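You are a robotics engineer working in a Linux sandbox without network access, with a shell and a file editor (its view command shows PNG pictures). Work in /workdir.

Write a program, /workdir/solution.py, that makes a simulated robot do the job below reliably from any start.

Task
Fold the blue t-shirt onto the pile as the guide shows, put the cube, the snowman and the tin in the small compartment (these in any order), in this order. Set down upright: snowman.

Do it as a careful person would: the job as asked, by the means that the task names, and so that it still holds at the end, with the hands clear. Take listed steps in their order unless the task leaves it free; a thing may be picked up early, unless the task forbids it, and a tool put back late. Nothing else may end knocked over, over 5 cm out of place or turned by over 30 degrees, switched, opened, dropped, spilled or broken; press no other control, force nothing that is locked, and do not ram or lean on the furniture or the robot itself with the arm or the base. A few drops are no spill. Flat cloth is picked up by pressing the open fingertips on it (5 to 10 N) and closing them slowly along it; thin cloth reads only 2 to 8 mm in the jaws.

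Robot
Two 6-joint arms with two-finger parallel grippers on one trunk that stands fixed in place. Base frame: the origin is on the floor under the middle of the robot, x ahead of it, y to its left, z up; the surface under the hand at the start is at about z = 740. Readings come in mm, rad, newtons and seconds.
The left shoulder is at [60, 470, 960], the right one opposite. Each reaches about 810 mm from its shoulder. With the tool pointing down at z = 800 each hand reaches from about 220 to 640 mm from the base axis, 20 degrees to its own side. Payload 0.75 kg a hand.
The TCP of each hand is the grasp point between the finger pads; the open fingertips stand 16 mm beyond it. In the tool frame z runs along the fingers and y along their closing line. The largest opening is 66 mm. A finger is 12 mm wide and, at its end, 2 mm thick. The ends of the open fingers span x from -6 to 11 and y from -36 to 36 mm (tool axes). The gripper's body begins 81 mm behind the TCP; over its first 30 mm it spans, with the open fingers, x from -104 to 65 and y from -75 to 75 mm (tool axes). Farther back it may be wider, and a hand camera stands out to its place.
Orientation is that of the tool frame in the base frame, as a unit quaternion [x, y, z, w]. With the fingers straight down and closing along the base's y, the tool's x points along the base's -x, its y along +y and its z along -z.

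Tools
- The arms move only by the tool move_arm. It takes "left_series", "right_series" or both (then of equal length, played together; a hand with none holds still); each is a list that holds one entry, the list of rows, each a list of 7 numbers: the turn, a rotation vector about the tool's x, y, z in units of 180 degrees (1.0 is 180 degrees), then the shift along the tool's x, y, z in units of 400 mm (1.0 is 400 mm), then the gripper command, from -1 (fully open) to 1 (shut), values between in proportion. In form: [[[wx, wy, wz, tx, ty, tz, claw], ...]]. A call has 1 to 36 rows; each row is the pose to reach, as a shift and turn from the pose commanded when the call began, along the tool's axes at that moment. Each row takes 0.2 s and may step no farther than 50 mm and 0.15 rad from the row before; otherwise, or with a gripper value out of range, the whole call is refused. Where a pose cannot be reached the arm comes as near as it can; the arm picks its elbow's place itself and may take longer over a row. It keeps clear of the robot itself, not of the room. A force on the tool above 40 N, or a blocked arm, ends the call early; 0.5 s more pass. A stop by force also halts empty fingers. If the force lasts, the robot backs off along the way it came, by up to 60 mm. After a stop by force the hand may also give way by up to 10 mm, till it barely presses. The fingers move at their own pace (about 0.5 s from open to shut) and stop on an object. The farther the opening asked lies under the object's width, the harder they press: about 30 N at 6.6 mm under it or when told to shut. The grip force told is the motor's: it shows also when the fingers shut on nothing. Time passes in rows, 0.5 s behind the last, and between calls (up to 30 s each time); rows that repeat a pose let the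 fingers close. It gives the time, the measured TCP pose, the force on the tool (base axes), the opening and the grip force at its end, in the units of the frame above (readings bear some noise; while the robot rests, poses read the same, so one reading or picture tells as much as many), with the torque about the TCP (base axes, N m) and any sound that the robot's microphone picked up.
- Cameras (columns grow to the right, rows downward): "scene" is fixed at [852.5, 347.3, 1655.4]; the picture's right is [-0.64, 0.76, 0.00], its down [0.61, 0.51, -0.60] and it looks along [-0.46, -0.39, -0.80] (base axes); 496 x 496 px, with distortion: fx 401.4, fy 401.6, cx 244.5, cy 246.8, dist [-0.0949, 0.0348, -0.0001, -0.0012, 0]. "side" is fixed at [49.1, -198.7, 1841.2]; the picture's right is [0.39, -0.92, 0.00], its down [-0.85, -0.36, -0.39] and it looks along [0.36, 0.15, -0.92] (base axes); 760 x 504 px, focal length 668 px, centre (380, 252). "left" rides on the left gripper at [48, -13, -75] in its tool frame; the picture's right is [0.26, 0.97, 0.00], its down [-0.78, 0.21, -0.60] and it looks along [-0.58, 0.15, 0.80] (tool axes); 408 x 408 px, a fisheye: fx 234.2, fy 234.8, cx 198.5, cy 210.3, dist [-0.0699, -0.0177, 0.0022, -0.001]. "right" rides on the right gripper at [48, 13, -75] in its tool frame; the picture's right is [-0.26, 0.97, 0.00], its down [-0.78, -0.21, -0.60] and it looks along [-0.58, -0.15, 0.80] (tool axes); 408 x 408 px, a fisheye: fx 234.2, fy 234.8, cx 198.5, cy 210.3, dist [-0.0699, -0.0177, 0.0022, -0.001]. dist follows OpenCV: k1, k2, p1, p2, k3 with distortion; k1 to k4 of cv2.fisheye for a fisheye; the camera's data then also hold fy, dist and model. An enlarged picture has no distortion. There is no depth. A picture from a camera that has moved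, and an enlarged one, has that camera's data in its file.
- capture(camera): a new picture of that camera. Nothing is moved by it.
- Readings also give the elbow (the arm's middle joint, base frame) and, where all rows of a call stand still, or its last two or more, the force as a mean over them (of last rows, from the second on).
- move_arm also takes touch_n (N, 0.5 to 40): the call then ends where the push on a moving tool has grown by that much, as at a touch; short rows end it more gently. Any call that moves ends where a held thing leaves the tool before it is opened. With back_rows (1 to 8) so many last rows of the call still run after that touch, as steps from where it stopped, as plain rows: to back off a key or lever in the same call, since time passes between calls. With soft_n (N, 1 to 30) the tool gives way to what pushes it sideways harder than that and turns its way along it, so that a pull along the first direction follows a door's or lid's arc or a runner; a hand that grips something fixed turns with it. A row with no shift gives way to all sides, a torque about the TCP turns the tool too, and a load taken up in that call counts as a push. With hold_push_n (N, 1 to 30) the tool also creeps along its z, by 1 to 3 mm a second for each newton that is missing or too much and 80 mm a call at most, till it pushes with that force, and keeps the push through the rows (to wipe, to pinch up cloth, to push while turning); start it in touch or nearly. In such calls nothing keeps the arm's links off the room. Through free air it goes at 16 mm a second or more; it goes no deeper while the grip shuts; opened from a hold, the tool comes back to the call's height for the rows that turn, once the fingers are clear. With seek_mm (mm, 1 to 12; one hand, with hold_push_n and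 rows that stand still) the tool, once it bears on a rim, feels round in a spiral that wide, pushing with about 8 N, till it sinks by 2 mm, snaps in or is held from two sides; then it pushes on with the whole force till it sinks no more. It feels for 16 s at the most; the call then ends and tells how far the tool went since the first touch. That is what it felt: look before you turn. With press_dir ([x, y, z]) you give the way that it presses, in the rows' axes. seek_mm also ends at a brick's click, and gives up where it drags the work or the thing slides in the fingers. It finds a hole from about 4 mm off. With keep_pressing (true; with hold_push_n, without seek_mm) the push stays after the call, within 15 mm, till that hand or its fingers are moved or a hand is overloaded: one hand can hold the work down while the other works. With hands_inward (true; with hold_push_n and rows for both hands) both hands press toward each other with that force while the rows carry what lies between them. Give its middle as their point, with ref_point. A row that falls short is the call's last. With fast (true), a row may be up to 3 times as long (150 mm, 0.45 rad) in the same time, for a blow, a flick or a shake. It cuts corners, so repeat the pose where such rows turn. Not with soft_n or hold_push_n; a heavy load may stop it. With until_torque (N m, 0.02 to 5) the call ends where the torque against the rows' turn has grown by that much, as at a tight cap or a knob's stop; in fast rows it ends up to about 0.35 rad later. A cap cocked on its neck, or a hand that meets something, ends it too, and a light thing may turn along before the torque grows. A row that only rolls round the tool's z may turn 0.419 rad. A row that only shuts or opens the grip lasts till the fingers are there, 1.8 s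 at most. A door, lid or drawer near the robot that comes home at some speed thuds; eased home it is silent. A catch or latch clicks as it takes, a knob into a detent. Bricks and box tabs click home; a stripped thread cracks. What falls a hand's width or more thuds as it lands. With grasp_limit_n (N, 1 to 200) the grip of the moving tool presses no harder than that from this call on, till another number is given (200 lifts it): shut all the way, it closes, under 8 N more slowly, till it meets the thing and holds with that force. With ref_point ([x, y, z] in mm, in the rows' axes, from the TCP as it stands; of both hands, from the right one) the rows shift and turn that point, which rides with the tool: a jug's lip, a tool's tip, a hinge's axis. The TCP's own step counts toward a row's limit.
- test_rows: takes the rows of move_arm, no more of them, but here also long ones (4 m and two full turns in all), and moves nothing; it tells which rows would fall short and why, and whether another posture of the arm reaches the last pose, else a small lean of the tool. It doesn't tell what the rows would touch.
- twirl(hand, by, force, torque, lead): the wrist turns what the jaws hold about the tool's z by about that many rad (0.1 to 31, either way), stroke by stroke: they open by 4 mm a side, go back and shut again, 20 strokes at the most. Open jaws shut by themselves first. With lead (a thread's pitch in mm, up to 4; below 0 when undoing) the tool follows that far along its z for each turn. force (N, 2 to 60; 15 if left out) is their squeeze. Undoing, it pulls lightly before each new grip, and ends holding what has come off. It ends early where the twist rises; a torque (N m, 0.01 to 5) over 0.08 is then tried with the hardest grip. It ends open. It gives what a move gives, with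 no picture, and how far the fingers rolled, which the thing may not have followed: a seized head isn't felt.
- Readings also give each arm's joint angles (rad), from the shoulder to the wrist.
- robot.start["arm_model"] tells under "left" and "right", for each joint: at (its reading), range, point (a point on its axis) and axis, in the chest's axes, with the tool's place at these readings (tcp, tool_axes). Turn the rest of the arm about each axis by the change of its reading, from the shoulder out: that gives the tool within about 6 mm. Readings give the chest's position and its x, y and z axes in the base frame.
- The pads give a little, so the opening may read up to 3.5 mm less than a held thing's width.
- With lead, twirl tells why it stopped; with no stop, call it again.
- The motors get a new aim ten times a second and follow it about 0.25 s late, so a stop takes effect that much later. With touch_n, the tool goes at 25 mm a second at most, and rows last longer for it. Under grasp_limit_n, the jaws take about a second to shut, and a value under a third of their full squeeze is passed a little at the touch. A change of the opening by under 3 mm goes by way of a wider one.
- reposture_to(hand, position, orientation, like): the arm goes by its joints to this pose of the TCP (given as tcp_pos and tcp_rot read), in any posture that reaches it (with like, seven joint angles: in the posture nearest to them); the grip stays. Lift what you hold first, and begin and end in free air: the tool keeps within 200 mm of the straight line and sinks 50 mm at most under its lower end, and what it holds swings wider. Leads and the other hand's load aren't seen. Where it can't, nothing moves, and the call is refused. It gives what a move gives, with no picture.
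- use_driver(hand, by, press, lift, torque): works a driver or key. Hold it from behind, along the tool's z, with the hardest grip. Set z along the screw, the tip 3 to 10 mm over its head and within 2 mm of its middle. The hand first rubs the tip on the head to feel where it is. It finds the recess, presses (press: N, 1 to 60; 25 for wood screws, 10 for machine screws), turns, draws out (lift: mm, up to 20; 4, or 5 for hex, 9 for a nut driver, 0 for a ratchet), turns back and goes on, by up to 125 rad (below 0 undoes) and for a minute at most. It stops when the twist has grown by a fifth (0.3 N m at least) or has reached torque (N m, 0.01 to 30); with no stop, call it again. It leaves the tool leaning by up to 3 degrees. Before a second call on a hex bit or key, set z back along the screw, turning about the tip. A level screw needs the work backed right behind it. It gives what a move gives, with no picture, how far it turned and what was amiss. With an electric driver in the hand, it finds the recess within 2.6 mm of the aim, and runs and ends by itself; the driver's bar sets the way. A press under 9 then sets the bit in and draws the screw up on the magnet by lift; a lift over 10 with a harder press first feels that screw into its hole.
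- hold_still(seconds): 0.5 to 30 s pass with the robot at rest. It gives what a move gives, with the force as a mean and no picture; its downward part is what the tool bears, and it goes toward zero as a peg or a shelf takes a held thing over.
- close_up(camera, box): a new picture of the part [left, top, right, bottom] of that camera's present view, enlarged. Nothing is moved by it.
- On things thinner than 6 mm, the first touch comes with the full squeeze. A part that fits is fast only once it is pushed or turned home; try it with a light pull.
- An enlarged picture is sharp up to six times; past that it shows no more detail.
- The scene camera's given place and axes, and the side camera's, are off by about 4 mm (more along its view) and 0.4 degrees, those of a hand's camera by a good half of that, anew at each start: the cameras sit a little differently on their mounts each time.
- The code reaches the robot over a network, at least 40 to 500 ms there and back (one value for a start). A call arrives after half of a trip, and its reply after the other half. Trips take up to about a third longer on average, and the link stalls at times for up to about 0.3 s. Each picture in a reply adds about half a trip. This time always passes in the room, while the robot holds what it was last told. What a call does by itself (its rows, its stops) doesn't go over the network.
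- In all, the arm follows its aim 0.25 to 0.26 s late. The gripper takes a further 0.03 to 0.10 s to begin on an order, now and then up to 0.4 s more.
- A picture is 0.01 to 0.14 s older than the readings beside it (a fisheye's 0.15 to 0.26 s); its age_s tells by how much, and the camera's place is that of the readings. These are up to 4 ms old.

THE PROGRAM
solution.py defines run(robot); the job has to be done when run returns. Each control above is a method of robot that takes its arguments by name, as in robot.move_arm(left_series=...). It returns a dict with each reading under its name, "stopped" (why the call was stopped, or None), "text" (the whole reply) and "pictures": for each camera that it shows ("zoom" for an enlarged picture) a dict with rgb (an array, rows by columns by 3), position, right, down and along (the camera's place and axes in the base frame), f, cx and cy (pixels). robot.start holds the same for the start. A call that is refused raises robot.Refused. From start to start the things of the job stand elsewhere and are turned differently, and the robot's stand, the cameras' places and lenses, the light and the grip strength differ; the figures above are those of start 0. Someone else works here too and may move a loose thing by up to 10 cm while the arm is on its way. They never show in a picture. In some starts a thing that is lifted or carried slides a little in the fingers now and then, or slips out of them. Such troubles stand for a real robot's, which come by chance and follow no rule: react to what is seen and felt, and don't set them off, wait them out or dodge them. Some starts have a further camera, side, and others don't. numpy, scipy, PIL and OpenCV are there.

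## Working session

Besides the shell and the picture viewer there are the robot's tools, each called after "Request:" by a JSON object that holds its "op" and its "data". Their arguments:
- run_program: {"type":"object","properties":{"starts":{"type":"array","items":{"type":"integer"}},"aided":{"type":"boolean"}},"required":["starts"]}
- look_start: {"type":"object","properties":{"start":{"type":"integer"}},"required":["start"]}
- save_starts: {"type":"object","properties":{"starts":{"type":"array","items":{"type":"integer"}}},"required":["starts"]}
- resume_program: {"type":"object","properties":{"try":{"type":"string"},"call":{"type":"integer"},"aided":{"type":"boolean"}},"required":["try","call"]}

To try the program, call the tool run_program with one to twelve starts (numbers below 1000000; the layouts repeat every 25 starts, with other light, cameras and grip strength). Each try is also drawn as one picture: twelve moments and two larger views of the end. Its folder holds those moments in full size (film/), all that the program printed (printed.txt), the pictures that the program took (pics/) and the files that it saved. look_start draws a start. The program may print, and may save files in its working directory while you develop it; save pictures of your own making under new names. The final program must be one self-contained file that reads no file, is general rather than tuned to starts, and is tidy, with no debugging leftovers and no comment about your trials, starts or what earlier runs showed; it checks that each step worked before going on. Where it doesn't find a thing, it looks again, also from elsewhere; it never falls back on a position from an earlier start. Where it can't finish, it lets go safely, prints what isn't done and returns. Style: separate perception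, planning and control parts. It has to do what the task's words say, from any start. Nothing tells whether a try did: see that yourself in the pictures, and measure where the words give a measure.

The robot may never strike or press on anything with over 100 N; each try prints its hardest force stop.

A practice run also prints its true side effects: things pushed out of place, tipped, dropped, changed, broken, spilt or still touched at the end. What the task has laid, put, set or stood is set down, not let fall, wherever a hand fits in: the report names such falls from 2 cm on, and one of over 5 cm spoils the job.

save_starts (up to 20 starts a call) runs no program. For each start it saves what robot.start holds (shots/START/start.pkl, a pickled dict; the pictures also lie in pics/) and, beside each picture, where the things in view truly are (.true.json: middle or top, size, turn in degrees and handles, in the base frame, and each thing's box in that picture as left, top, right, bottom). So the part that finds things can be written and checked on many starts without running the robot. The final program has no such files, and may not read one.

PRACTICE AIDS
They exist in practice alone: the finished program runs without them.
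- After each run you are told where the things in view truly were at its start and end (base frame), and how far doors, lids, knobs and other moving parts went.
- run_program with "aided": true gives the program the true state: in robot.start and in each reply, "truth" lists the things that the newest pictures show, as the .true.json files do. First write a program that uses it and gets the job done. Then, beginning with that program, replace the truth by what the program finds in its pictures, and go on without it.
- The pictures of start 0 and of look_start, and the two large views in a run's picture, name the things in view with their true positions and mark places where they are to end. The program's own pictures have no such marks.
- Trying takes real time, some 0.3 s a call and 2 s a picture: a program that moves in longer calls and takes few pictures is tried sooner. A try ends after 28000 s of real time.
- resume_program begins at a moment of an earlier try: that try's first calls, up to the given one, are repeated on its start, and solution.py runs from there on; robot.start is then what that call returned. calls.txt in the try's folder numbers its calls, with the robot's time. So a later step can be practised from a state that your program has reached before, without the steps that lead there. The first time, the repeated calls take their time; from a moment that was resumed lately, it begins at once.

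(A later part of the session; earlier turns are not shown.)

```bash
cd /workdir && cat src/h_job.py
```

```text
# ======================================================================================================================
# The job
# ======================================================================================================================

class Job:
    WORK_LEFT, WORK_RIGHT = 290.0, -245.0

    def __init__(self, rig):
        self.rig, self.sight = rig, None
        self.home, self.faults, self.loaded = None, None, []
        self.rounds_left, self.leader, self.missed_corners = 40, "left", 0

    def survey(self):
        map_table(self.rig)
        for hand in HANDS:
            calibrate(self.rig, hand)
            stand_by(self.rig, hand)
        self.sight = Sight(self.rig)
        self.sight.see_shirt()
        self.sight.see_hamper((self.sight.middle[0] + 30, -380.0, None))
        self.sight.search(KINDS)

    def attempt(self, step, *arguments, tries=3):
        """Tries a step again, with free hands, as long as it runs into trouble."""
        for left in range(tries - 1, -1, -1):
            try:
                return step(*arguments)
            except SETBACKS:
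                self.free_hands()
                if not left:
                    raise

    def free_hands(self):
        """Draws cloth that the hands hold out on the table, lets go of everything and lifts the hands."""
        arms, ways, lifts = self.rig.arms, {}, {}
        holding = [hand for hand, arm in arms.items() if arm.least_gap == CLOTH_GAP and arm.position[2] > TABLE + 30]
        for hand, arm in arms.items():
            if hand in holding:
                places = ((30, 110), (-70, 110)) if len(holding) > 1 else ((0, -60), (-20, 150))
                ways[hand] = [(at(self.sight.middle + (x, SIDE[hand] * y), z), yaw_of(arm.rotation))
                              for (x, y), z in zip(places, (arm.position[2], TABLE + 25))]
            if arm.least_gap or arm.opening < 1 or arm.position[2] < TABLE + 110:
                lifts[hand] = (20 if arm.position[2] > TABLE + 200 and hand not in holding else 80) * UP
            arm.least_gap, arm.trim = None, np.zeros(6)
        if ways:
            self.rig.glide(**ways)
        if lifts:
            let_go(self.rig, lifts, max(max(arms[hand].gap for hand in lifts) + 12, 30))

    # Making room

    def clear_table(self):
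        """Moves the small things and the hamper aside, as far as they are where the shirt is to be spread."""
        sight, shoulder = self.sight, self.rig.arms["left"].chain.shoulder[:2]
        for kind in sorted(KINDS, key=lambda kind: norm(sight.things[kind].xy - shoulder)):
            self.attempt(self.park, kind, tries=4)
        self.attempt(self.make_hamper_room)

    def park(self, kind):
        sight, chain = self.sight, self.rig.arms["left"].chain
        if sight.see_thing(kind).xy[1] > self.WORK_LEFT:
            return
        grid, obstacles = Grid((180, 680), (280, 660), 2.0), sight.obstacles(kind)
        pictures = look_down(self.rig, np.array([sight.middle[0], 460.0]), 240, 420, ("left",))[0]
        spots = parking_spots(chain, wood_mask(*grid.view(pictures, TABLE)), grid, obstacles, sight.edge + 55)
        if not spots:
            raise Trouble(f"there is no free place for the {kind.name}")
        self.move_thing(Transfer(chain, sight.see_thing(kind), spots, obstacles), TABLE)

    def move_thing(self, plan, floor):
        kind = plan.thing.kind
        pick_up(self.rig, plan)
        set_down(self.rig, plan)
        self.sight.things[kind].xy = plan.goal[:2]
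        if not self.sight.see_closely([kind], plan.goal[:2], floor):
            raise Trouble(f"the {kind.name} does not stand where it was set down")

    def make_hamper_room(self):
        hamper = self.sight.see_hamper()
        intrusion = hamper.world(*Hamper.rim(20.0)[0].T)[:, 1].max() - self.WORK_RIGHT
        if intrusion > 0:
            self.move_hamper([(max(hamper.origin[0], 425.0), hamper.origin[1] - intrusion - 25, hamper.angle)])

    def move_hamper(self, poses):
        """Slides the hamper on from where it was just seen, and checks that it got there."""
        hamper = self.sight.hamper
        self.home = self.home or (*hamper.origin, hamper.angle)
        slide_hamper(self.rig, hamper, poses)
        hamper = self.sight.see_hamper(poses[-1])
        if norm(hamper.origin - poses[-1][:2]) > 20 or abs(wrap(hamper.angle - poses[-1][2])) > 10:
            raise Trouble("the hamper did not follow the hand")

    def turn_hamper(self, goal, lane):
        """Takes the hamper to a pose; it is turned round on the way, with its middle no farther left than `lane`."""
        hamper = self.sight.see_hamper()
        angle, poses = hamper.angle, [goal]
        if abs(angle - goal[2]) > 45:
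            place = max(405.0, self.sight.edge + 150), min(hamper.origin[1], goal[1], lane)
            poses = [(*place, angle), (*place, goal[2]), (goal[0], place[1], goal[2]), goal]
        self.move_hamper(poses)

    # Spreading the shirt

    def spread(self):
        """Works the shirt till it lies flat, face down, with its hem toward the robot."""
        tried = []
        while True:
            shirt = self.sight.see_shirt()
            hem = len(shirt.points) > SPREAD_AREA and shirt.square_end((222, 278), range(360))
            sleeves = min(len(shirt.sleeve(side)) for side in (1, -1)) if hem else 0
            flat = hem and shirt.length > 322 and sleeves > (3000 if len(tried) < 8 else 1500)
            if flat and abs(wrap(shirt.frame.angle)) < 15 and not shirt.print_shows:
                return shirt
            if self.rounds_left <= 0:
                raise Trouble("the t-shirt does not come to lie flat")
            self.rounds_left -= 1
            halved = sleeves > 700 and abs(wrap(shirt.frame.angle)) > 140
            name, step, grips = self.way_to_spread(shirt, halved, tried)
            tried.append(name)
            try:
                step(grips)
            except SETBACKS:
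                self.free_hands()

    def way_to_spread(self, shirt, halved, tried):
        """The most promising way that the hands can reach. Ways that lead round in a circle are left out."""
        ways, hamper = [], self.sight.hamper
        if len(tried) < 4 or {"cuff", "far cuff", "corner"} & set(tried[-4:]):
            if halved:
                ways.append(("folded shoulders", self.lay_by_shoulders, folded_shoulder_grips(shirt)))
            if len(shirt.points) > SPREAD_AREA and not shirt.print_shows:
                ways.append(("shoulders", self.lay_by_shoulders, open_shoulder_grips(shirt)))
                if not tried or "shoulders" not in tried[-1]:
                    ways.append(("sleeves", self.lay_by_sleeves, sleeve_grips(shirt)))
        cuffs = cuff_grips(shirt, halved, hamper)
        ways += [("cuff", self.lay_by_corner, {hand: grip}) for hand, grip in cuffs]
        ways += [("far cuff", self.hand_over, {OTHER[hand]: grip}) for hand, grip in cuffs]
        ways = [way for way in ways if way[2] and tried[-2:] != [way[0]] * 2]
        hand = OTHER[self.leader]
        tips = tip_grips(shirt, hand, hamper)[:3]
        tips = tips[::-1] if self.missed_corners % 4 > 1 else tips
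        for way in ways + [("corner", self.lay_by_corner, {hand: grip}) for grip in tips]:
            if orient_grips(self.rig.arms, way[2], self.rig.guide) < 250:
                return way
        choices = [{hand: grip} for hand in HANDS for grip in tip_grips(shirt, hand, hamper)]
        return "far corner", self.hand_over, min(choices, key=lambda c: orient_grips(self.rig.arms, c, self.rig.guide))

    def take_corner(self, grips):
        """One hand takes a corner of the shirt while the other stands by. Gives that hand."""
        hand, = grips
        stand_by(self.rig, OTHER[hand])
        self.missed_corners += 1
        pinch(self.rig, grips, 45, 2)
        self.missed_corners = 0
        return hand

    def drag(self, hand, way):
        """Lifts a corner and takes it through places and yaws, given as for the right hand, with x from `near` on."""
        arm, mirror = self.rig.arms[hand], -SIDE[hand]
        way = [((self.sight.near + x, mirror * y, z), mirror * yaw) for x, y, z, yaw in way]
        self.rig.glide(**{hand: [(arm.position + 90 * UP, yaw_of(arm.rotation))] + way})

    def hand_over(self, grips):
        """One hand drags a corner across the table and lays it down, and the other goes on with that corner."""
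        hand = self.take_corner(grips)
        self.drag(hand, [(150, -170, 1130, 40), (130, -190, 1020, 40), (90, -20, 860, 55), (80, 100, 752, 60)])
        place = self.rig.arms[hand].position[:2] - (0, SIDE[hand] * 25)
        let_go(self.rig, {hand: 80 * UP})
        shirt = self.sight.see_shirt()
        corner = min((tip for tip, _ in shirt.tips()), key=lambda tip: norm(tip - place))
        self.lay_by_corner({OTHER[hand]: hanging_grip(shirt, corner)})

    def drag_out(self, hand, twist):
        """A hand hangs the shirt and drags it to its own side, so that the other sleeve trails. Gives that end."""
        stand_by(self.rig, OTHER[hand])
        way = [(150, 0, 1050, 50), (130, 130, 1190, 60), (130, 170, 1080, 60), (150, 50, 1030, 55), (150, -230, 950, 35)]
        self.drag(hand, np.add(way, (0, 0, 0, twist)))
        centre = np.array([self.sight.near + 150, -SIDE[hand] * 40])
        return Shirt(Grid.around(centre, 170), look_down(self.rig, centre, 170, 330, (OTHER[hand],)))

    def lay_by_corner(self, grips):
        """One hand drags the shirt out by a corner, and the other takes the end that trails."""
        hand = self.leader = self.take_corner(grips)
        for twist in (0, -50):
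            shirt = self.drag_out(hand, twist)
            corner, is_cuff = trailing_corner(shirt, -SIDE[hand])
            if is_cuff:
                break
        self.lay_by_sleeves({OTHER[hand]: corner_grip(shirt, corner)}, twist)

    def lay_by_sleeves(self, grips, twist=0.0):
        """Hangs the shirt by both sleeves and lays it toward the robot. The shoulders come to lie over the body."""
        rig, near = self.rig, self.sight.near
        pinch(rig, grips, tries=2)
        span, ways = min(norm(rig.arms["left"].position - rig.arms["right"].position) + 30, 290), {}
        for hand, arm in rig.arms.items():
            rise, yaw = (60, 60) if hand in grips else (40, 60 + twist)
            ways[hand] = [(arm.position + rise * UP, yaw_of(arm.rotation)),
                          ((near + 270, SIDE[hand] * span / 2, 1040), -SIDE[hand] * yaw)]
        rig.glide(lean=15, **ways)
        span = stretch(rig, 430)
        rig.glide(lean=15, **abreast(rig, [(near + 320, 0, 990), (near + 180, 0, 830), (near + 50, 0, 756)], span))
        let_go(rig, {hand: np.array([0, SIDE[hand] * 15, 60]) for hand in HANDS}, 35)

    def lay_by_shoulders(self, grips):
        """Hangs the shirt by its shoulders and lays it away from the robot, hem first."""
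        rig, near = self.rig, self.sight.near
        pinch(rig, grips, tries=2)
        span = np.clip(norm(rig.arms["left"].position - rig.arms["right"].position), 225, 265)
        rig.glide(**{hand: [(arm.position + 50 * UP, yaw_of(arm.rotation))]
                     + [((near + x, SIDE[hand] * span / 2, z), -SIDE[hand] * 72) for x, z in ((100, 1000), (5, 1100))]
                     for hand, arm in rig.arms.items()})
        span = stretch(rig, 315, 6)
        stations = [(near - 25, 0, 1060), (near + 60, 0, 1000), (near + 190, 0, 830), (near + 280, 0, 750)]
        rig.glide(**abreast(rig, stations, span))
        lay_off(rig, {hand: direction(0) for hand in HANDS}, 28)

    # Folding it

    def see_in_frame(self, shirt):
        """Looks at the shirt again, in the frame that it had when it lay flat."""
        now = self.sight.see_shirt()
        now.set_frame(shirt.frame)
        now.width = shirt.width
        return now

    def fold_side(self, shirt, hand):
        """Folds the side next to a hand in, by its cuff and, if that does not follow, by the corner of its hem."""
        rig, side = self.rig, SIDE[hand]
        for _ in range(5):
            if len(shirt.sleeve(side)) > 300:
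                grip, plan = cuff_grip(shirt, side), cuff_fold_steps
            elif (side * shirt.v[shirt.u < 70]).max() > HEM_LINE + 24:
                grip, plan = hem_grip(shirt, side), hem_fold_steps
            else:
                return shirt
            self.fold_in(shirt, hand, grip, plan)
            shirt = self.see_in_frame(shirt)
        raise Trouble("a side of the t-shirt does not stay folded in")

    def fold_in(self, shirt, hand, grip, plan):
        try:
            pinch(self.rig, {hand: grip}, tries=2)
            take_over(self.rig, {hand: plan(self.rig.arms[hand], shirt, grip, SIDE[hand])})
            lay_off(self.rig, {hand: -SIDE[hand] * shirt.frame.across}, 32)
        except SETBACKS:
            self.free_hands()

    def fold(self):
        """Spreads the shirt, folds its sides in and then its length. Gives the packet and where its hem's sides are."""
        shirt = self.spread()
        for hand in HANDS:
            shirt = self.fold_side(shirt, hand)
        for _ in range(3):
            if not 120 < shirt.centre_on_sides(15, 280) < 180 or shirt.u.max() < 300:
                break
            shirt.length = shirt.u.max()
            grips, hem = collar_grips(shirt), shirt.frame.world(32, shirt.across(32))
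            try:
                pinch(self.rig, grips, tries=2)
                take_over(self.rig, length_fold_steps(self.rig.arms, shirt, grips))
                lay_off(self.rig, {hand: -shirt.frame.along for hand in HANDS}, 36)
                return self.see_packet(shirt.frame), hem
            except SETBACKS:
                self.free_hands()
                shirt = self.see_in_frame(shirt)
        raise Trouble("the t-shirt does not lie folded to the pile's size")

    def see_packet(self, frame):
        packet = self.sight.see_shirt(TABLE + 10)
        packet.set_frame(frame)
        packet.centre_on_sides(packet.u.min() + 25, packet.u.max() - 45)
        if not (150 < np.ptp(packet.u) < 205 and 135 < np.ptp(packet.v) < 195):
            raise Trouble("the t-shirt does not lie folded to the pile's size")
        return packet

    # Laying it on the pile

    def stack(self):
        """Folds the shirt, brings the hamper beside it, lays the shirt on the pile and looks how it lies there."""
        sight = self.sight
        self.clear_table()
        self.attempt(self.take_back)
        packet, hem = self.fold()
        right_edge = packet.points[:, 1].min()
        self.attempt(self.turn_hamper, (max(372.0, sight.edge + 50), right_edge - 145, 180.0), right_edge - 215)
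        self.attempt(self.carry, packet.frame, hem, sight.measure_pile(), tries=2)
        self.pat()
        sight.see_hamper()
        shirt = sight.stacked_shirt()
        if shirt is None:
            raise Trouble("the t-shirt did not come to lie on the pile")
        self.faults = shirt.faults(sight.pile)

    def carry(self, frame, hem, pile):
        rig, sight = self.rig, self.sight
        carry = Carry(self.see_packet(frame), hem)
        pinch(rig, carry.grips, 40, 2)
        take_over(rig, carry.steps(rig.arms, pile))
        sight.stacked, sight.shirt = True, None
        draw_out(rig, {hand: -SIDE[hand] * pile.across for hand in HANDS}, 46, 0.85 * carry.opening)

    def pat(self):
        stand_by(self.rig, "left")
        first, *steps = pat_steps(self.rig.arms["right"], self.sight.pile)
        self.rig.travel(right=first)
        self.rig.move(right=steps)

    def take_back(self):
        """If the shirt is on the pile, the right hand lifts it off and lays it on the table."""
        rig, sight = self.rig, self.sight
        self.faults, shirt = None, sight.stacked_shirt()
        if shirt is None:
            return
        grip = take_back_grip(shirt, sight.pile)
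        pinch(rig, dict(right=grip), 45, 2)
        yaw, goal = yaw_of(grip.rotation), sight.middle + (0, 80)
        rig.glide(right=[(at(grip.point, 940), yaw), (at(grip.point + (0, 60), 1090), yaw), (at(goal, 1070), 50),
                         (at(goal - (40, 110), 790), 40)])
        let_go(rig, dict(right=80 * UP))
        sight.stacked = False
        sight.see_hamper()
        if sight.stacked_shirt():
            raise Trouble("the t-shirt does not come off the pile")

    # Filling the small compartment

    def load(self, kind):
        sight = self.sight
        spot = compartment_spot(sight.see_hamper(), kind)
        thing = sight.see_thing(kind)
        self.move_thing(Transfer(self.rig.arms["left"].chain, thing, [spot], sight.obstacles(kind)), Hamper.FLOOR)
        self.loaded.append(kind)

    def check_compartment(self, hand):
        """Keeps as loaded the things that this hand's camera sees standing in the small compartment."""
        sight = self.sight
        for kind in list(self.loaded):
            thing = sight.see_closely([kind], compartment_spot(sight.hamper, kind)[0][:2], Hamper.FLOOR, hand)
            if not (thing and sight.hamper.in_compartment(thing.xy)):
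                self.loaded.remove(kind)

    def fill(self):
        self.attempt(self.turn_hamper, (max(425.0, self.sight.edge + 165), 0.0, 180.0), 0.0, tries=4)
        for _ in range(2):
            for kind in KINDS:
                if kind not in self.loaded:
                    self.attempt(self.load, kind, tries=4)
            self.check_compartment("left")
            if len(self.loaded) == len(KINDS):
                return

    # All of it

    def do(self):
        self.attempt(self.survey, tries=2)
        for tries_left in range(5, -1, -1):
            try:
                self.stack()
            except SETBACKS:
                self.free_hands()
                if not tries_left or self.rounds_left <= 0:
                    raise
                continue
            if not self.faults or tries_left < 2 or self.rounds_left < 12:
                break
        self.fill()

    def tidy_up(self):
        """Slides the hamper back to where it stood, and takes the hands away."""
        self.free_hands()
        if self.home is not None:
            self.attempt(self.turn_hamper, self.home, -250.0, tries=4)
            self.home = None
            self.check_compartment("right")
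        for hand in HANDS:
            stand_by(self.rig, hand)

    def left_undone(self):
        shirt = ["it is not on the pile"] if self.faults is None else self.faults
        return ([f"the t-shirt: {fault}" for fault in shirt]
                + [f"the {kind.name} is not seen in the small compartment" for kind in KINDS if kind not in self.loaded]
                + ["the hamper is not back in its place"] * (self.home is not None))


def run(robot):
    job = Job(Rig(robot))
    for part in (job.do, job.tidy_up):
        try:
            part()
        except SETBACKS as trouble:
            print(f"Stopped: {trouble}")
    print("\n".join(f"Not done: {item}" for item in job.left_undone()) or "Done.")
```

Request:
{"op": "run_program", "data": {"starts": [100,101,102,103,105,107,108,109,110,112,116,123], "aided": true}}

```text
start 100: the program ran to its end; ended at 692 s after 419 calls; force stops 0; side effects: gt box was pushed out of place; picture: runs/021_start100/film.png
truly, at the start (base frame, mm): blue baby t-shirt middle [438.0, 39.0, 760.0], its own corners (two of the hem, then the upper outer ends) [[389.0, 40.0, 741.0], [419.0, 50.0, 742.0], [369.0, 41.0, 743.0], [488.0, 2.0, 741.0]], the middle of its top edge [416.0, 105.0, 742.0], 28% lying open; cube middle [342.0, 300.0, 758.0], turned 49.0 degrees; small compartment top [565.0, -412.0, 744.0], turned -108.0 degrees; snowman middle [516.0, 292.0, 771.0], turned -76.0 degrees; tin middle [523.0, 126.0, 752.0], turned 71.0 degrees; folded teal baby t-shirt middle [409.0, -367.0, 774.0], turned -106.0 degrees; folded red baby t-shirt middle [417.0, -374.0, 754.0], turned -109.0 degrees
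truly, at the end (base frame, mm): blue baby t-shirt middle [349.0, -17.0, 754.0], its own corners (two of the hem, then the upper outer ends) [[259.0, -69.0, 753.0], [280.0, 59.0, 747.0], [322.0, -45.0, 753.0], [361.0, -16.0, 748.0]], the middle of its top edge [265.0, -25.0, 748.0], 29% lying open; cube middle [342.0, 300.0, 758.0], turned 49.0 degrees; small compartment top [297.0, -376.0, 744.0], turned 90.0 degrees; snowman middle [516.0, 292.0, 771.0], turned -65.0 degrees; tin middle [321.0, 418.0, 752.0], turned 60.0 degrees; folding guide middle [721.0, 18.0, 873.0], turned -76.0 degrees

start 101: the program ran to its end; ended at 650 s after 390 calls; force stops 0; side effects: none; picture: runs/021_start101/film.png
truly, at the start (base frame, mm): blue baby t-shirt middle [435.0, -105.0, 760.0], its own corners (two of the hem, then the upper outer ends) [[400.0, -70.0, 741.0], [429.0, -84.0, 742.0], [386.0, -56.0, 743.0], [447.0, -166.0, 741.0]], the middle of its top edge [464.0, -41.0, 742.0], 29% lying open; cube middle [404.0, 295.0, 758.0], turned 91.0 degrees; small compartment top [601.0, -447.0, 744.0], turned -116.0 degrees; snowman middle [294.0, 238.0, 771.0], turned -119.0 degrees; tin middle [444.0, 97.0, 752.0], turned 144.0 degrees; folded teal baby t-shirt middle [453.0, -381.0, 774.0], turned -114.0 degrees; folded red baby t-shirt middle [461.0, -384.0, 754.0], turned -117.0 degrees; brown gift hamper middle [499.0, -397.0, 752.0], turned -116.0 degrees
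truly, at the end (base frame, mm): blue baby t-shirt middle [458.0, -25.0, 766.0], its own corners (two of the hem, then the upper outer ends) [[467.0, 36.0, 742.0], [456.0, 47.0, 742.0], [478.0, -54.0, 773.0], [522.0, -67.0, 741.0]], the middle of its top edge [458.0, -71.0, 748.0], 25% lying open; cube middle [404.0, 295.0, 758.0], turned 91.0 degrees; small compartment top [595.0, -452.0, 744.0], turned -116.0 degrees; snowman middle [329.0, 391.0, 771.0], turned -90.0 degrees; tin middle [544.0, 389.0, 752.0], turned -180.0 degrees; folded teal baby t-shirt middle [447.0, -389.0, 774.0], turned -115.0 degrees; folded red baby t-shirt middle [454.0, -392.0, 754.0], turned -118.0 degrees; brown gift hamper middle [492.0, -403.0, 752.0], turned -116.0 degrees

start 102: the program ran to its end; ended at 682 s after 388 calls; force stops 0; side effects: none; picture: runs/021_start102/film.png
truly, at the start (base frame, mm): blue baby t-shirt middle [510.0, -116.0, 760.0], its own corners (two of the hem, then the upper outer ends) [[462.0, -107.0, 741.0], [494.0, -102.0, 742.0], [442.0, -103.0, 743.0], [554.0, -160.0, 741.0]], the middle of its top edge [499.0, -47.0, 742.0], 28% lying open; cube middle [433.0, 159.0, 758.0], turned 166.0 degrees; small compartment top [606.0, -390.0, 744.0], turned -88.0 degrees; snowman middle [462.0, 319.0, 771.0], turned 121.0 degrees; tin middle [561.0, 71.0, 752.0], turned 70.0 degrees; folded teal baby t-shirt middle [444.0, -402.0, 774.0], turned -86.0 degrees; folded red baby t-shirt middle [453.0, -396.0, 754.0], turned -89.0 degrees; brown gift hamper middle [492.0, -395.0, 752.0], turned -88.0 degrees
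truly, at the end (base frame, mm): blue baby t-shirt middle [474.0, -5.0, 743.0], its own corners (two of the hem, then the upper outer ends) [[296.0, -137.0, 745.0], [296.0, 123.0, 748.0], [546.0, 191.0, 741.0], [552.0, -204.0, 745.0]], the middle of its top edge [631.0, -5.0, 742.0], 99% lying open; cube middle [424.0, 421.0, 758.0], turned 172.0 degrees; small compartment top [606.0, -390.0, 744.0], turned -88.0 degrees; snowman middle [462.0, 319.0, 771.0], turned 121.0 degrees; tin middle [574.0, 390.0, 752.0], turned 106.0 degrees

start 103: the program ran to its end; ended at 724 s after 391 calls; force stops 0; side effects: gt box was pushed out of place; picture: runs/021_start103/film.png
truly, at the start (base frame, mm): blue baby t-shirt middle [404.0, -33.0, 760.0], its own corners (two of the hem, then the upper outer ends) [[361.0, -9.0, 741.0], [392.0, -15.0, 742.0], [343.0, 1.0, 743.0], [432.0, -88.0, 741.0]], the middle of its top edge [414.0, 36.0, 742.0], 28% lying open; cube middle [403.0, 265.0, 758.0], turned 93.0 degrees; small compartment top [555.0, -360.0, 744.0], turned -85.0 degrees; snowman middle [402.0, 355.0, 771.0], turned 91.0 degrees; tin middle [314.0, 231.0, 752.0], turned 147.0 degrees; folded teal baby t-shirt middle [393.0, -378.0, 774.0], turned -84.0 degrees; folded red baby t-shirt middle [403.0, -371.0, 754.0], turned -87.0 degrees; brown gift hamper middle [441.0, -369.0, 752.0], turned -85.0 degrees
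truly, at the end (base frame, mm): blue baby t-shirt middle [359.0, 7.0, 749.0], its own corners (two of the hem, then the upper outer ends) [[464.0, -53.0, 742.0], [394.0, 170.0, 749.0], [336.0, 164.0, 743.0], [291.0, -95.0, 741.0]], the middle of its top edge [461.0, -10.0, 753.0], 43% lying open; cube middle [513.0, 398.0, 758.0], turned 80.0 degrees; small compartment top [309.0, -372.0, 744.0], turned 91.0 degrees; snowman middle [402.0, 355.0, 771.0], turned 91.0 degrees; tin middle [329.0, 459.0, 752.0], turned -172.0 degrees

start 105: the program ran to its end; ended at 610 s after 335 calls; force stops 0; side effects: none; picture: runs/021_start105/film.png
truly, at the start (base frame, mm): blue baby t-shirt middle [485.0, -51.0, 760.0], its own corners (two of the hem, then the upper outer ends) [[440.0, -30.0, 741.0], [472.0, -34.0, 742.0], [422.0, -22.0, 743.0], [516.0, -105.0, 741.0]], the middle of its top edge [491.0, 18.0, 742.0], 28% lying open; cube middle [298.0, 136.0, 758.0], turned 11.0 degrees; small compartment top [580.0, -380.0, 744.0], turned -80.0 degrees; snowman middle [566.0, 354.0, 771.0], turned 39.0 degrees; tin middle [531.0, 209.0, 752.0], turned -26.0 degrees; folded teal baby t-shirt middle [421.0, -413.0, 774.0], turned -79.0 degrees; folded red baby t-shirt middle [430.0, -402.0, 754.0], turned -81.0 degrees; brown gift hamper middle [468.0, -399.0, 752.0], turned -80.0 degrees
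truly, at the end (base frame, mm): blue baby t-shirt middle [369.0, 60.0, 756.0], its own corners (two of the hem, then the upper outer ends) [[451.0, 84.0, 753.0], [336.0, 179.0, 742.0], [409.0, 184.0, 741.0], [384.0, -53.0, 773.0]], the middle of its top edge [429.0, 65.0, 741.0], 36% lying open; cube middle [333.0, 396.0, 758.0], turned 74.0 degrees; small compartment top [580.0, -380.0, 744.0], turned -80.0 degrees; snowman middle [566.0, 354.0, 771.0], turned 39.0 degrees; tin middle [452.0, 396.0, 752.0], turned -7.0 degrees

start 107: the program ran to its end; ended at 736 s after 398 calls; force stops 0; side effects: gt box was pushed out of place; picture: runs/021_start107/film.png
truly, at the start (base frame, mm): blue baby t-shirt middle [577.0, -95.0, 760.0], its own corners (two of the hem, then the upper outer ends) [[539.0, -64.0, 741.0], [569.0, -75.0, 742.0], [524.0, -50.0, 743.0], [594.0, -155.0, 741.0]], the middle of its top edge [601.0, -30.0, 742.0], 28% lying open; cube middle [657.0, 213.0, 758.0], turned 25.0 degrees; small compartment top [617.0, -369.0, 744.0], turned -70.0 degrees; snowman middle [512.0, 175.0, 771.0], turned -138.0 degrees; tin middle [431.0, 134.0, 752.0], turned 32.0 degrees; folded teal baby t-shirt middle [467.0, -430.0, 774.0], turned -68.0 degrees; folded red baby t-shirt middle [473.0, -418.0, 754.0], turned -71.0 degrees; brown gift hamper middle [510.0, -408.0, 752.0], turned -70.0 degrees
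truly, at the end (base frame, mm): blue baby t-shirt middle [474.0, -16.0, 745.0], its own corners (two of the hem, then the upper outer ends) [[295.0, -99.0, 751.0], [300.0, 62.0, 748.0], [562.0, -40.0, 760.0], [549.0, -192.0, 748.0]], the middle of its top edge [630.0, 7.0, 742.0], 73% lying open; cube middle [586.0, 512.0, 758.0], turned 53.0 degrees; small compartment top [296.0, -376.0, 744.0], turned 90.0 degrees; snowman middle [558.0, 391.0, 771.0], turned -118.0 degrees; tin middle [436.0, 392.0, 752.0], turned 65.0 degrees

start 108: the program ran to its end; ended at 805 s after 472 calls; force stops 0; side effects: none; picture: runs/021_start108/film.png
truly, at the start (base frame, mm): blue baby t-shirt middle [637.0, -142.0, 760.0], its own corners (two of the hem, then the upper outer ends) [[592.0, -122.0, 741.0], [623.0, -125.0, 742.0], [573.0, -114.0, 743.0], [669.0, -195.0, 741.0]], the middle of its top edge [641.0, -73.0, 742.0], 28% lying open; cube middle [547.0, 265.0, 758.0], turned 72.0 degrees; small compartment top [657.0, -464.0, 744.0], turned -86.0 degrees; snowman middle [501.0, 137.0, 771.0], turned -139.0 degrees; tin middle [619.0, 44.0, 752.0], turned 60.0 degrees
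truly, at the end (base frame, mm): blue baby t-shirt middle [489.0, -473.0, 795.0], its own corners (two of the hem, then the upper outer ends) [[561.0, -447.0, 795.0], [573.0, -538.0, 800.0], [487.0, -455.0, 801.0], [488.0, -483.0, 793.0]], the middle of its top edge [567.0, -469.0, 792.0], 30% lying open; cube middle [657.0, -473.0, 762.0], turned -85.0 degrees; small compartment top [655.0, -469.0, 744.0], turned -86.0 degrees; snowman middle [665.0, -532.0, 775.0], turned 92.0 degrees; tin middle [646.0, -406.0, 756.0], turned -83.0 degrees; folded teal baby t-shirt middle [494.0, -488.0, 774.0], turned -88.0 degrees; folded red baby t-shirt middle [503.0, -483.0, 754.0], turned -90.0 degrees; brown gift hamper middle [541.0, -478.0, 752.0], turned -86.0 degrees

start 109: the program ran to its end; ended at 686 s after 397 calls; force stops 0; side effects: none; picture: runs/021_start109/film.png
truly, at the start (base frame, mm): blue baby t-shirt middle [491.0, -120.0, 760.0], its own corners (two of the hem, then the upper outer ends) [[442.0, -114.0, 741.0], [473.0, -108.0, 742.0], [422.0, -110.0, 743.0], [536.0, -163.0, 741.0]], the middle of its top edge [476.0, -52.0, 742.0], 28% lying open; cube middle [445.0, 156.0, 758.0], turned -149.0 degrees; small compartment top [546.0, -454.0, 744.0], turned -88.0 degrees; snowman middle [395.0, 307.0, 771.0], turned 127.0 degrees; tin middle [602.0, 177.0, 752.0], turned -142.0 degrees; folded teal baby t-shirt middle [384.0, -465.0, 774.0], turned -87.0 degrees; folded red baby t-shirt middle [393.0, -460.0, 754.0], turned -89.0 degrees; brown gift hamper middle [432.0, -458.0, 752.0], turned -88.0 degrees
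truly, at the end (base frame, mm): blue baby t-shirt middle [468.0, 17.0, 761.0], its own corners (two of the hem, then the upper outer ends) [[478.0, 8.0, 760.0], [466.0, 7.0, 765.0], [446.0, 96.0, 748.0], [541.0, 36.0, 741.0]], the middle of its top edge [429.0, 58.0, 748.0], 22% lying open; cube middle [514.0, 378.0, 758.0], turned -99.0 degrees; small compartment top [544.0, -455.0, 744.0], turned -87.0 degrees; snowman middle [395.0, 307.0, 771.0], turned 127.0 degrees; tin middle [605.0, 437.0, 752.0], turned -118.0 degrees; folded teal baby t-shirt middle [381.0, -468.0, 774.0], turned -86.0 degrees; folded red baby t-shirt middle [391.0, -463.0, 754.0], turned -89.0 degrees; brown gift hamper middle [430.0, -461.0, 752.0], turned -87.0 degrees

start 110: the program ran to its end; ended at 673 s after 404 calls; force stops 0; side effects: gt box was pushed out of place; picture: runs/021_start110/film.png
truly, at the start (base frame, mm): blue baby t-shirt middle [427.0, -124.0, 760.0], its own corners (two of the hem, then the upper outer ends) [[386.0, -97.0, 741.0], [417.0, -105.0, 742.0], [370.0, -86.0, 743.0], [450.0, -182.0, 741.0]], the middle of its top edge [444.0, -57.0, 742.0], 28% lying open; cube middle [530.0, 238.0, 758.0], turned 173.0 degrees; small compartment top [573.0, -389.0, 744.0], turned -94.0 degrees; snowman middle [594.0, 25.0, 771.0], turned -3.0 degrees; tin middle [321.0, 318.0, 752.0], turned -135.0 degrees; folded teal baby t-shirt middle [411.0, -383.0, 774.0], turned -93.0 degrees; folded red baby t-shirt middle [419.0, -383.0, 754.0], turned -95.0 degrees; brown gift hamper middle [459.0, -381.0, 752.0], turned -94.0 degrees
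truly, at the end (base frame, mm): blue baby t-shirt middle [427.0, -222.0, 799.0], its own corners (two of the hem, then the upper outer ends) [[356.0, -253.0, 791.0], [353.0, -173.0, 799.0], [415.0, -244.0, 802.0], [433.0, -220.0, 789.0]], the middle of its top edge [352.0, -222.0, 791.0], 26% lying open; cube middle [542.0, 392.0, 758.0], turned 171.0 degrees; small compartment top [261.0, -218.0, 744.0], turned 89.0 degrees; snowman middle [425.0, 396.0, 771.0], turned -12.0 degrees; tin middle [321.0, 318.0, 752.0], turned -135.0 degrees; folded teal baby t-shirt middle [422.0, -212.0, 774.0], turned 90.0 degrees; folded red baby t-shirt middle [414.0, -214.0, 754.0], turned 87.0 degrees; brown gift hamper middle [375.0, -219.0, 752.0], turned 89.0 degrees

start 112: the program ran to its end; ended at 755 s after 430 calls; force stops 0; side effects: gt box was pushed out of place; picture: runs/021_start112/film.png
truly, at the start (base frame, mm): blue baby t-shirt middle [576.0, -44.0, 760.0], its own corners (two of the hem, then the upper outer ends) [[536.0, -14.0, 741.0], [567.0, -24.0, 742.0], [520.0, -2.0, 743.0], [595.0, -103.0, 741.0]], the middle of its top edge [596.0, 23.0, 742.0], 28% lying open; cube middle [621.0, 335.0, 758.0], turned -12.0 degrees; small compartment top [659.0, -415.0, 744.0], turned -102.0 degrees; snowman middle [479.0, 160.0, 771.0], turned -13.0 degrees; tin middle [457.0, 302.0, 752.0], turned -6.0 degrees; folded teal baby t-shirt middle [499.0, -385.0, 774.0], turned -101.0 degrees; folded red baby t-shirt middle [507.0, -391.0, 754.0], turned -104.0 degrees; brown gift hamper middle [547.0, -391.0, 752.0], turned -102.0 degrees
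truly, at the end (base frame, mm): blue baby t-shirt middle [447.0, 17.0, 746.0], its own corners (two of the hem, then the upper outer ends) [[597.0, -99.0, 746.0], [579.0, 146.0, 742.0], [401.0, 139.0, 741.0], [376.0, -185.0, 743.0]], the middle of its top edge [478.0, -1.0, 746.0], 65% lying open; cube middle [621.0, 335.0, 758.0], turned -12.0 degrees; small compartment top [315.0, -379.0, 744.0], turned 91.0 degrees; snowman middle [516.0, 389.0, 771.0], turned 20.0 degrees; tin middle [457.0, 302.0, 752.0], turned -6.0 degrees; folded teal baby t-shirt middle [477.0, -371.0, 774.0], turned 92.0 degrees

start 116: the program ran to its end; ended at 604 s after 351 calls; force stops 0; side effects: none; picture: runs/021_start116/film.png
truly, at the start (base frame, mm): blue baby t-shirt middle [493.0, -101.0, 760.0], its own corners (two of the hem, then the upper outer ends) [[447.0, -83.0, 741.0], [479.0, -84.0, 742.0], [429.0, -75.0, 743.0], [527.0, -152.0, 741.0]], the middle of its top edge [495.0, -31.0, 742.0], 28% lying open; cube middle [282.0, 168.0, 758.0], turned -54.0 degrees; small compartment top [583.0, -357.0, 744.0], turned -80.0 degrees; snowman middle [314.0, 95.0, 771.0], turned 157.0 degrees; tin middle [318.0, -21.0, 752.0], turned 170.0 degrees; folded teal baby t-shirt middle [424.0, -391.0, 774.0], turned -79.0 degrees; folded red baby t-shirt middle [433.0, -379.0, 754.0], turned -81.0 degrees; brown gift hamper middle [471.0, -377.0, 752.0], turned -80.0 degrees
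truly, at the end (base frame, mm): blue baby t-shirt middle [461.0, 46.0, 761.0], its own corners (two of the hem, then the upper outer ends) [[439.0, 37.0, 742.0], [424.0, 62.0, 748.0], [469.0, 34.0, 741.0], [448.0, 117.0, 741.0]], the middle of its top edge [483.0, -4.0, 742.0], 26% lying open; cube middle [327.0, 397.0, 758.0], turned -16.0 degrees; small compartment top [585.0, -357.0, 744.0], turned -81.0 degrees; snowman middle [451.0, 397.0, 771.0], turned -154.0 degrees; tin middle [580.0, 424.0, 752.0], turned -135.0 degrees; folded teal baby t-shirt middle [428.0, -390.0, 774.0], turned -80.0 degrees; folded red baby t-shirt middle [437.0, -379.0, 754.0], turned -82.0 degrees; brown gift hamper middle [473.0, -376.0, 752.0], turned -81.0 degrees

start 123: the program ran to its end; ended at 747 s after 457 calls; force stops 0; side effects: gt box was pushed out of place; picture: runs/021_start123/film.png
truly, at the start (base frame, mm): blue baby t-shirt middle [462.0, -92.0, 760.0], its own corners (two of the hem, then the upper outer ends) [[414.0, -82.0, 741.0], [446.0, -78.0, 742.0], [394.0, -78.0, 743.0], [506.0, -136.0, 741.0]], the middle of its top edge [452.0, -23.0, 742.0], 28% lying open; cube middle [621.0, 66.0, 758.0], turned 58.0 degrees; small compartment top [619.0, -376.0, 744.0], turned -87.0 degrees; snowman middle [470.0, 228.0, 771.0], turned -61.0 degrees; tin middle [542.0, 105.0, 752.0], turned 13.0 degrees; folded teal baby t-shirt middle [458.0, -391.0, 774.0], turned -85.0 degrees; folded red baby t-shirt middle [468.0, -385.0, 754.0], turned -88.0 degrees; brown gift hamper middle [506.0, -383.0, 752.0], turned -87.0 degrees
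truly, at the end (base frame, mm): blue baby t-shirt middle [414.0, -5.0, 747.0], its own corners (two of the hem, then the upper outer ends) [[397.0, 195.0, 753.0], [492.0, 128.0, 742.0], [491.0, -139.0, 751.0], [545.0, -18.0, 741.0]], the middle of its top edge [377.0, -154.0, 748.0], 57% lying open; cube middle [613.0, 486.0, 758.0], turned 47.0 degrees; small compartment top [320.0, -376.0, 744.0], turned 89.0 degrees; snowman middle [431.0, 395.0, 771.0], turned -24.0 degrees; tin middle [552.0, 395.0, 752.0], turned 49.0 degrees
```

```bash
cd /workdir && for d in runs/021_start*; do echo "== $d"; grep -E "!!|^pile|^way|^packet|undone|^loaded|take_back| end$|Error|Trouble" $d/log.txt | cut -c1-200; done
```

```text
== runs/021_start100
[134 t=189.5 real=283] take_back
way: corner r
way: folded shoulders r l
packet [174, 182]
packet [175, 183]
pilelaid look 27 [-12, 8, -1, 6] top 822.0 corners [[77, 69], [-67, 92], [-82, -72], [57, -73]] neck [78, -6]
pile0 look 28 over [-11, 7, 0, 11] angle -5 fill 0.89 [] top 815.0 corners [[80, 79], [-67, 92], [-82, -70], [61, -80]] neck [80, -4]
[276 t=431.9 real=1690] take_back
way: corner l
way: corner r
way: shoulders r l
way: shoulders r l
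!! see_shirt: RuntimeError('too many rounds')
    if S.get('tops',0)>S.get('most_tops',14) or time.time()-T0>S.get('cap',2500): raise RuntimeError('too many rounds')
RuntimeError: too many rounds
[419 t=692.0 real=3376] end
== runs/021_start101
[167 t=238.1 real=375] take_back
way: corner r
way: shoulders r l
packet [160, 181]
packet [162, 181]
pilelaid look 33 [-9, 7, -10, 2] top 824.0 corners [[72, -70], [67, 80], [-78, 72], [-76, -82]] neck [51, -14]
pile0 look 34 over [-9, 8, -8, 7] angle 4 fill 0.86 [] top 814.0 corners [[74, -69], [69, 93], [-75, 80], [-79, -80]] neck [59, -15]
[314 t=505.3 real=1826] take_back
way: corner l
!! drag_out: Trouble('the blue t-shirt is not in sight')
!! play: Halted('left hand out of reach, approached as far as the arm can: row 6 (row 6: the arm would meet the other arm; short by 12.0 mm and 0.0 rad)')
[355 t=576.8 real=2292] take_back
way: corner r
!! drag_out: Trouble('the blue t-shirt is not in sight')
!! play: Halted('right hand out of reach, approached as far as the arm can: row 6 (row 6: the arm would meet the other arm; short by 25.0 mm and 0.0 rad)')
!! play: Halted('right hand out of reach, approached as far as the arm can: row 3 (row 3: the arm would meet the other arm; short by 24.0 mm and 0.017 rad)')
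    raise Trouble("the blue t-shirt is not in sight")
<run_path>.Trouble: the blue t-shirt is not in sight
loaded [] top 816.0 corners [[-156, 245], [-78, 259], [-88, 407], [-223, 397]] neck [-124, 293]
undone ['the t-shirt: it is not on the pile', 'the tin is not seen in the small compartment', 'the cube is not seen in the small compartment', 'the snowman is not seen in the small compartment']
[390 t=650.0 real=2719] end
== runs/021_start102
!! park: Trouble('there is no free place for the tin')
[155 t=220.2 real=321] take_back
way: scramble
way: folded shoulders r l
way: cuff r
way: cuff l
way: far cuff l
way: shoulders r l
way: shoulders r l
way: cuff l
way: folded shoulders r l
!! see_shirt: RuntimeError('too many rounds')
    if S.get('tops',0)>S.get('most_tops',14) or time.time()-T0>S.get('cap',2500): raise RuntimeError('too many rounds')
RuntimeError: too many rounds
[388 t=680.9 real=3336] end
== runs/021_start103
[145 t=226.2 real=333] take_back
way: corner r
way: folded shoulders r l
packet [173, 168]
packet [174, 170]
pilelaid look 30 [-4, 2, -7, -2] top 822.0 corners [[68, 77], [-81, 81], [-82, -74], [60, -68]] neck [68, 11]
pile0 look 31 over [-5, 3, -5, -2] angle -1 fill 0.86 [] top 818.0 corners [[66, 87], [-81, 82], [-84, -73], [63, -72]] neck [67, 12]
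[296 t=509.6 real=1920] take_back
way: corner l
!! drag_out: Trouble('the blue t-shirt is not in sight')
!! play: Halted('left hand out of reach, approached as far as the arm can: row 7 (row 7: the arm would meet the other arm; short by 30.0 mm and 0.07 rad)')
[337 t=596.5 real=2633] take_back
way: corner r
way: cuff r
!! see_shirt: RuntimeError('too many rounds')
    if S.get('tops',0)>S.get('most_tops',14) or time.time()-T0>S.get('cap',2500): raise RuntimeError('too many rounds')
RuntimeError: too many rounds
[391 t=723.0 real=3397] end
== runs/021_start105
[143 t=199.9 real=292] take_back
way: scramble
way: far cuff r
way: corner r
way: cuff l
way: cuff r
way: far cuff l
!! see_shirt: RuntimeError('too many rounds')
    if S.get('tops',0)>S.get('most_tops',14) or time.time()-T0>S.get('cap',2500): raise RuntimeError('too many rounds')
RuntimeError: too many rounds
[335 t=609.8 real=3387] end
== runs/021_start107
[167 t=267.0 real=393] take_back
way: corner r
way: folded shoulders r l
packet [171, 168]
packet [171, 169]
pilelaid look 34 [-1, -6, -11, 6] top 831.0 corners [[64, 81], [-76, 85], [-77, -58], [58, -56]] neck [70, 8]
pile0 look 35 over [-4, -12, -9, 16] angle -4 fill 0.89 [] top 819.0 corners [[60, -61], [68, 101], [-81, 94], [-75, -51]] neck [71, 14]
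[306 t=528.9 real=1837] take_back
way: corner l
way: cuff r
way: shoulders r l
!! see_shirt: RuntimeError('too many rounds')
    if S.get('tops',0)>S.get('most_tops',14) or time.time()-T0>S.get('cap',2500): raise RuntimeError('too many rounds')
RuntimeError: too many rounds
[398 t=734.9 real=3307] end
== runs/021_start108
!! pick_up: Trouble('the fingers missed the snowman')
[187 t=276.0 real=406] take_back
way: scramble
way: folded shoulders r l
way: far cuff l
way: folded shoulders r l
packet [175, 187]
packet [175, 187]
pilelaid look 43 [-11, 6, -9, 12] top 825.0 corners [[69, 81], [-77, 93], [-70, -70], [69, -66]] neck [67, 13]
pile0 look 44 over [-11, 4, -7, 14] angle -4 fill 0.91 [] top 813.0 corners [[70, 94], [-79, 95], [-71, -68], [76, -66]] neck [73, 16]
loaded ['tin', 'cube', 'snowman'] top 812.0 corners [[70, 94], [-79, 94], [-71, -69], [77, -66]] neck [73, 16]
loaded ['tin', 'cube', 'snowman'] top 812.0 corners [[-81, 94], [-70, -70], [79, -67], [69, 96]] neck [74, 16]
undone []
[472 t=805.4 real=2918] end
== runs/021_start109
[149 t=215.7 real=315] take_back
way: corner r
way: folded shoulders r l
packet [174, 194]
packet [176, 194]
pilelaid look 30 [2, 7, -11, 12] top 823.0 corners [[65, 84], [-69, 93], [-94, -69], [62, -89]] neck [71, -4]
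pile0 look 31 over [0, 6, -10, 15] angle -3 fill 0.87 [] top 814.0 corners [[69, 90], [-76, 94], [-94, -69], [62, -91]] neck [73, -3]
[294 t=481.0 real=1584] take_back
way: corner l
way: cuff r
!! drag_out: Trouble('the blue t-shirt is not in sight')
!! play: Halted('right hand out of reach, approached as far as the arm can: row 7 (row 7: the arm would meet the other arm; short by 31.0 mm and 0.07 rad)')
[362 t=616.1 real=2581] take_back
way: corner l
!! drag_out: Trouble('the blue t-shirt is not in sight')
!! play: Halted('left hand out of reach, approached as far as the arm can: row 6 (row 6: the arm would meet the other arm; short by 17.0 mm and 0.0 rad)')
!! play: Halted('left hand out of reach, approached as far as the arm can: row 3 (row 3: the arm would meet the other arm; short by 25.0 mm and 0.017 rad)')
    raise Trouble("the blue t-shirt is not in sight")
<run_path>.Trouble: the blue t-shirt is not in sight
loaded [] top 802.0 corners [[15, 507], [139, 403], [212, 439], [115, 558]] neck [85, 521]
undone ['the t-shirt: it is not on the pile', 'the tin is not seen in the small compartment', 'the cube is not seen in the small compartment', 'the snowman is not seen in the small compartment']
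[397 t=685.5 real=2884] end
== runs/021_start110
[149 t=207.9 real=319] take_back
way: scramble
way: far cuff r
way: corner r
way: shoulders r l
way: cuff l
way: folded shoulders r l
packet [171, 162]
packet [170, 161]
!! see_hamper: RuntimeError('too many rounds')
    if S.get('tops',0)>S.get('most_tops',14) or time.time()-T0>S.get('cap',2500): raise RuntimeError('too many rounds')
RuntimeError: too many rounds
[404 t=673.0 real=3374] end
== runs/021_start112
!! pick_up: Trouble('the fingers missed the snowman')
[157 t=237.2 real=348] take_back
way: corner r
way: folded shoulders r l
packet [176, 184]
packet [174, 184]
pilelaid look 33 [0, 26, -7, 9] top 835.0 corners [[86, -21], [38, 92], [-99, -8], [-3, -127]] neck [71, 7]
pile0 look 34 over [7, 28, -5, 12] angle 19 fill 0.74 ["it reaches past the pile's edge", "it is not of the pile's size", 'it lies askew', 'it is not square'] top 824.0 corners [[93, -30], [56, 101], 
[302 t=513.0 real=1754] take_back
way: corner l
way: sleeves l r
way: shoulders r l
way: cuff l
!! see_shirt: RuntimeError('too many rounds')
    if S.get('tops',0)>S.get('most_tops',14) or time.time()-T0>S.get('cap',2500): raise RuntimeError('too many rounds')
RuntimeError: too many rounds
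[430 t=753.3 real=3383] end
== runs/021_start116
[165 t=252.3 real=364] take_back
way: corner r
way: folded shoulders r l
packet [175, 159]
packet [175, 160]
pilelaid look 32 [-1, -6, -2, 7] top 823.0 corners [[77, 63], [-68, 86], [-89, -66], [74, -64]] neck [74, -6]
pile0 look 33 over [-2, -5, -5, 7] angle -5 fill 0.87 [] top 815.0 corners [[76, 73], [-70, 90], [-88, -63], [72, -70]] neck [76, -5]
[308 t=512.9 real=1729] take_back
way: corner l
!! drag_out: Trouble('the blue t-shirt is not in sight')
!! play: Halted('left hand out of reach, approached as far as the arm can: row 6 (row 6: the arm would meet the other arm; short by 33.0 mm and 0.017 rad)')
!! play: Halted('left hand out of reach, approached as far as the arm can: row 3 (row 3: the arm would meet the other arm; short by 25.0 mm and 0.017 rad)')
    raise Trouble("the blue t-shirt is not in sight")
<run_path>.Trouble: the blue t-shirt is not in sight
loaded [] top 806.0 corners [[22, 461], [100, 309], [194, 354], [141, 525]] neck [121, 371]
undone ['the t-shirt: it is not on the pile', 'the tin is not seen in the small compartment', 'the cube is not seen in the small compartment', 'the snowman is not seen in the small compartment']
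[351 t=604.1 real=2213] end
== runs/021_start123
!! pick_up: Trouble('the fingers missed the snowman')
[188 t=261.1 real=385] take_back
way: corner r
way: folded shoulders r l
way: shoulders r l
packet [170, 150]
packet [171, 150]
pilelaid look 39 [-9, 21, -5, -4] top 832.0 corners [[77, -59], [68, 65], [-92, 24], [-68, -85]] neck [66, -8]
pile0 look 40 over [-7, 17, -5, -3] angle 3 fill 0.76 ['it is not square'] top 821.0 corners [[78, -65], [66, 64], [-80, 42], [-73, -84]] neck [69, -10]
[351 t=548.9 real=1978] take_back
way: corner l
!! drag_out: Trouble('the blue t-shirt is not in sight')
!! play: Halted('left hand out of reach, approached as far as the arm can: row 8 (row 8: the arm would meet the other arm; short by 11.0 mm and 0.0 rad)')
[392 t=623.3 real=2579] take_back
way: corner r
way: cuff r
!! see_shirt: RuntimeError('too many rounds')
    if S.get('tops',0)>S.get('most_tops',14) or time.time()-T0>S.get('cap',2500): raise RuntimeError('too many rounds')
RuntimeError: too many rounds
[457 t=747.0 real=3363] end
```

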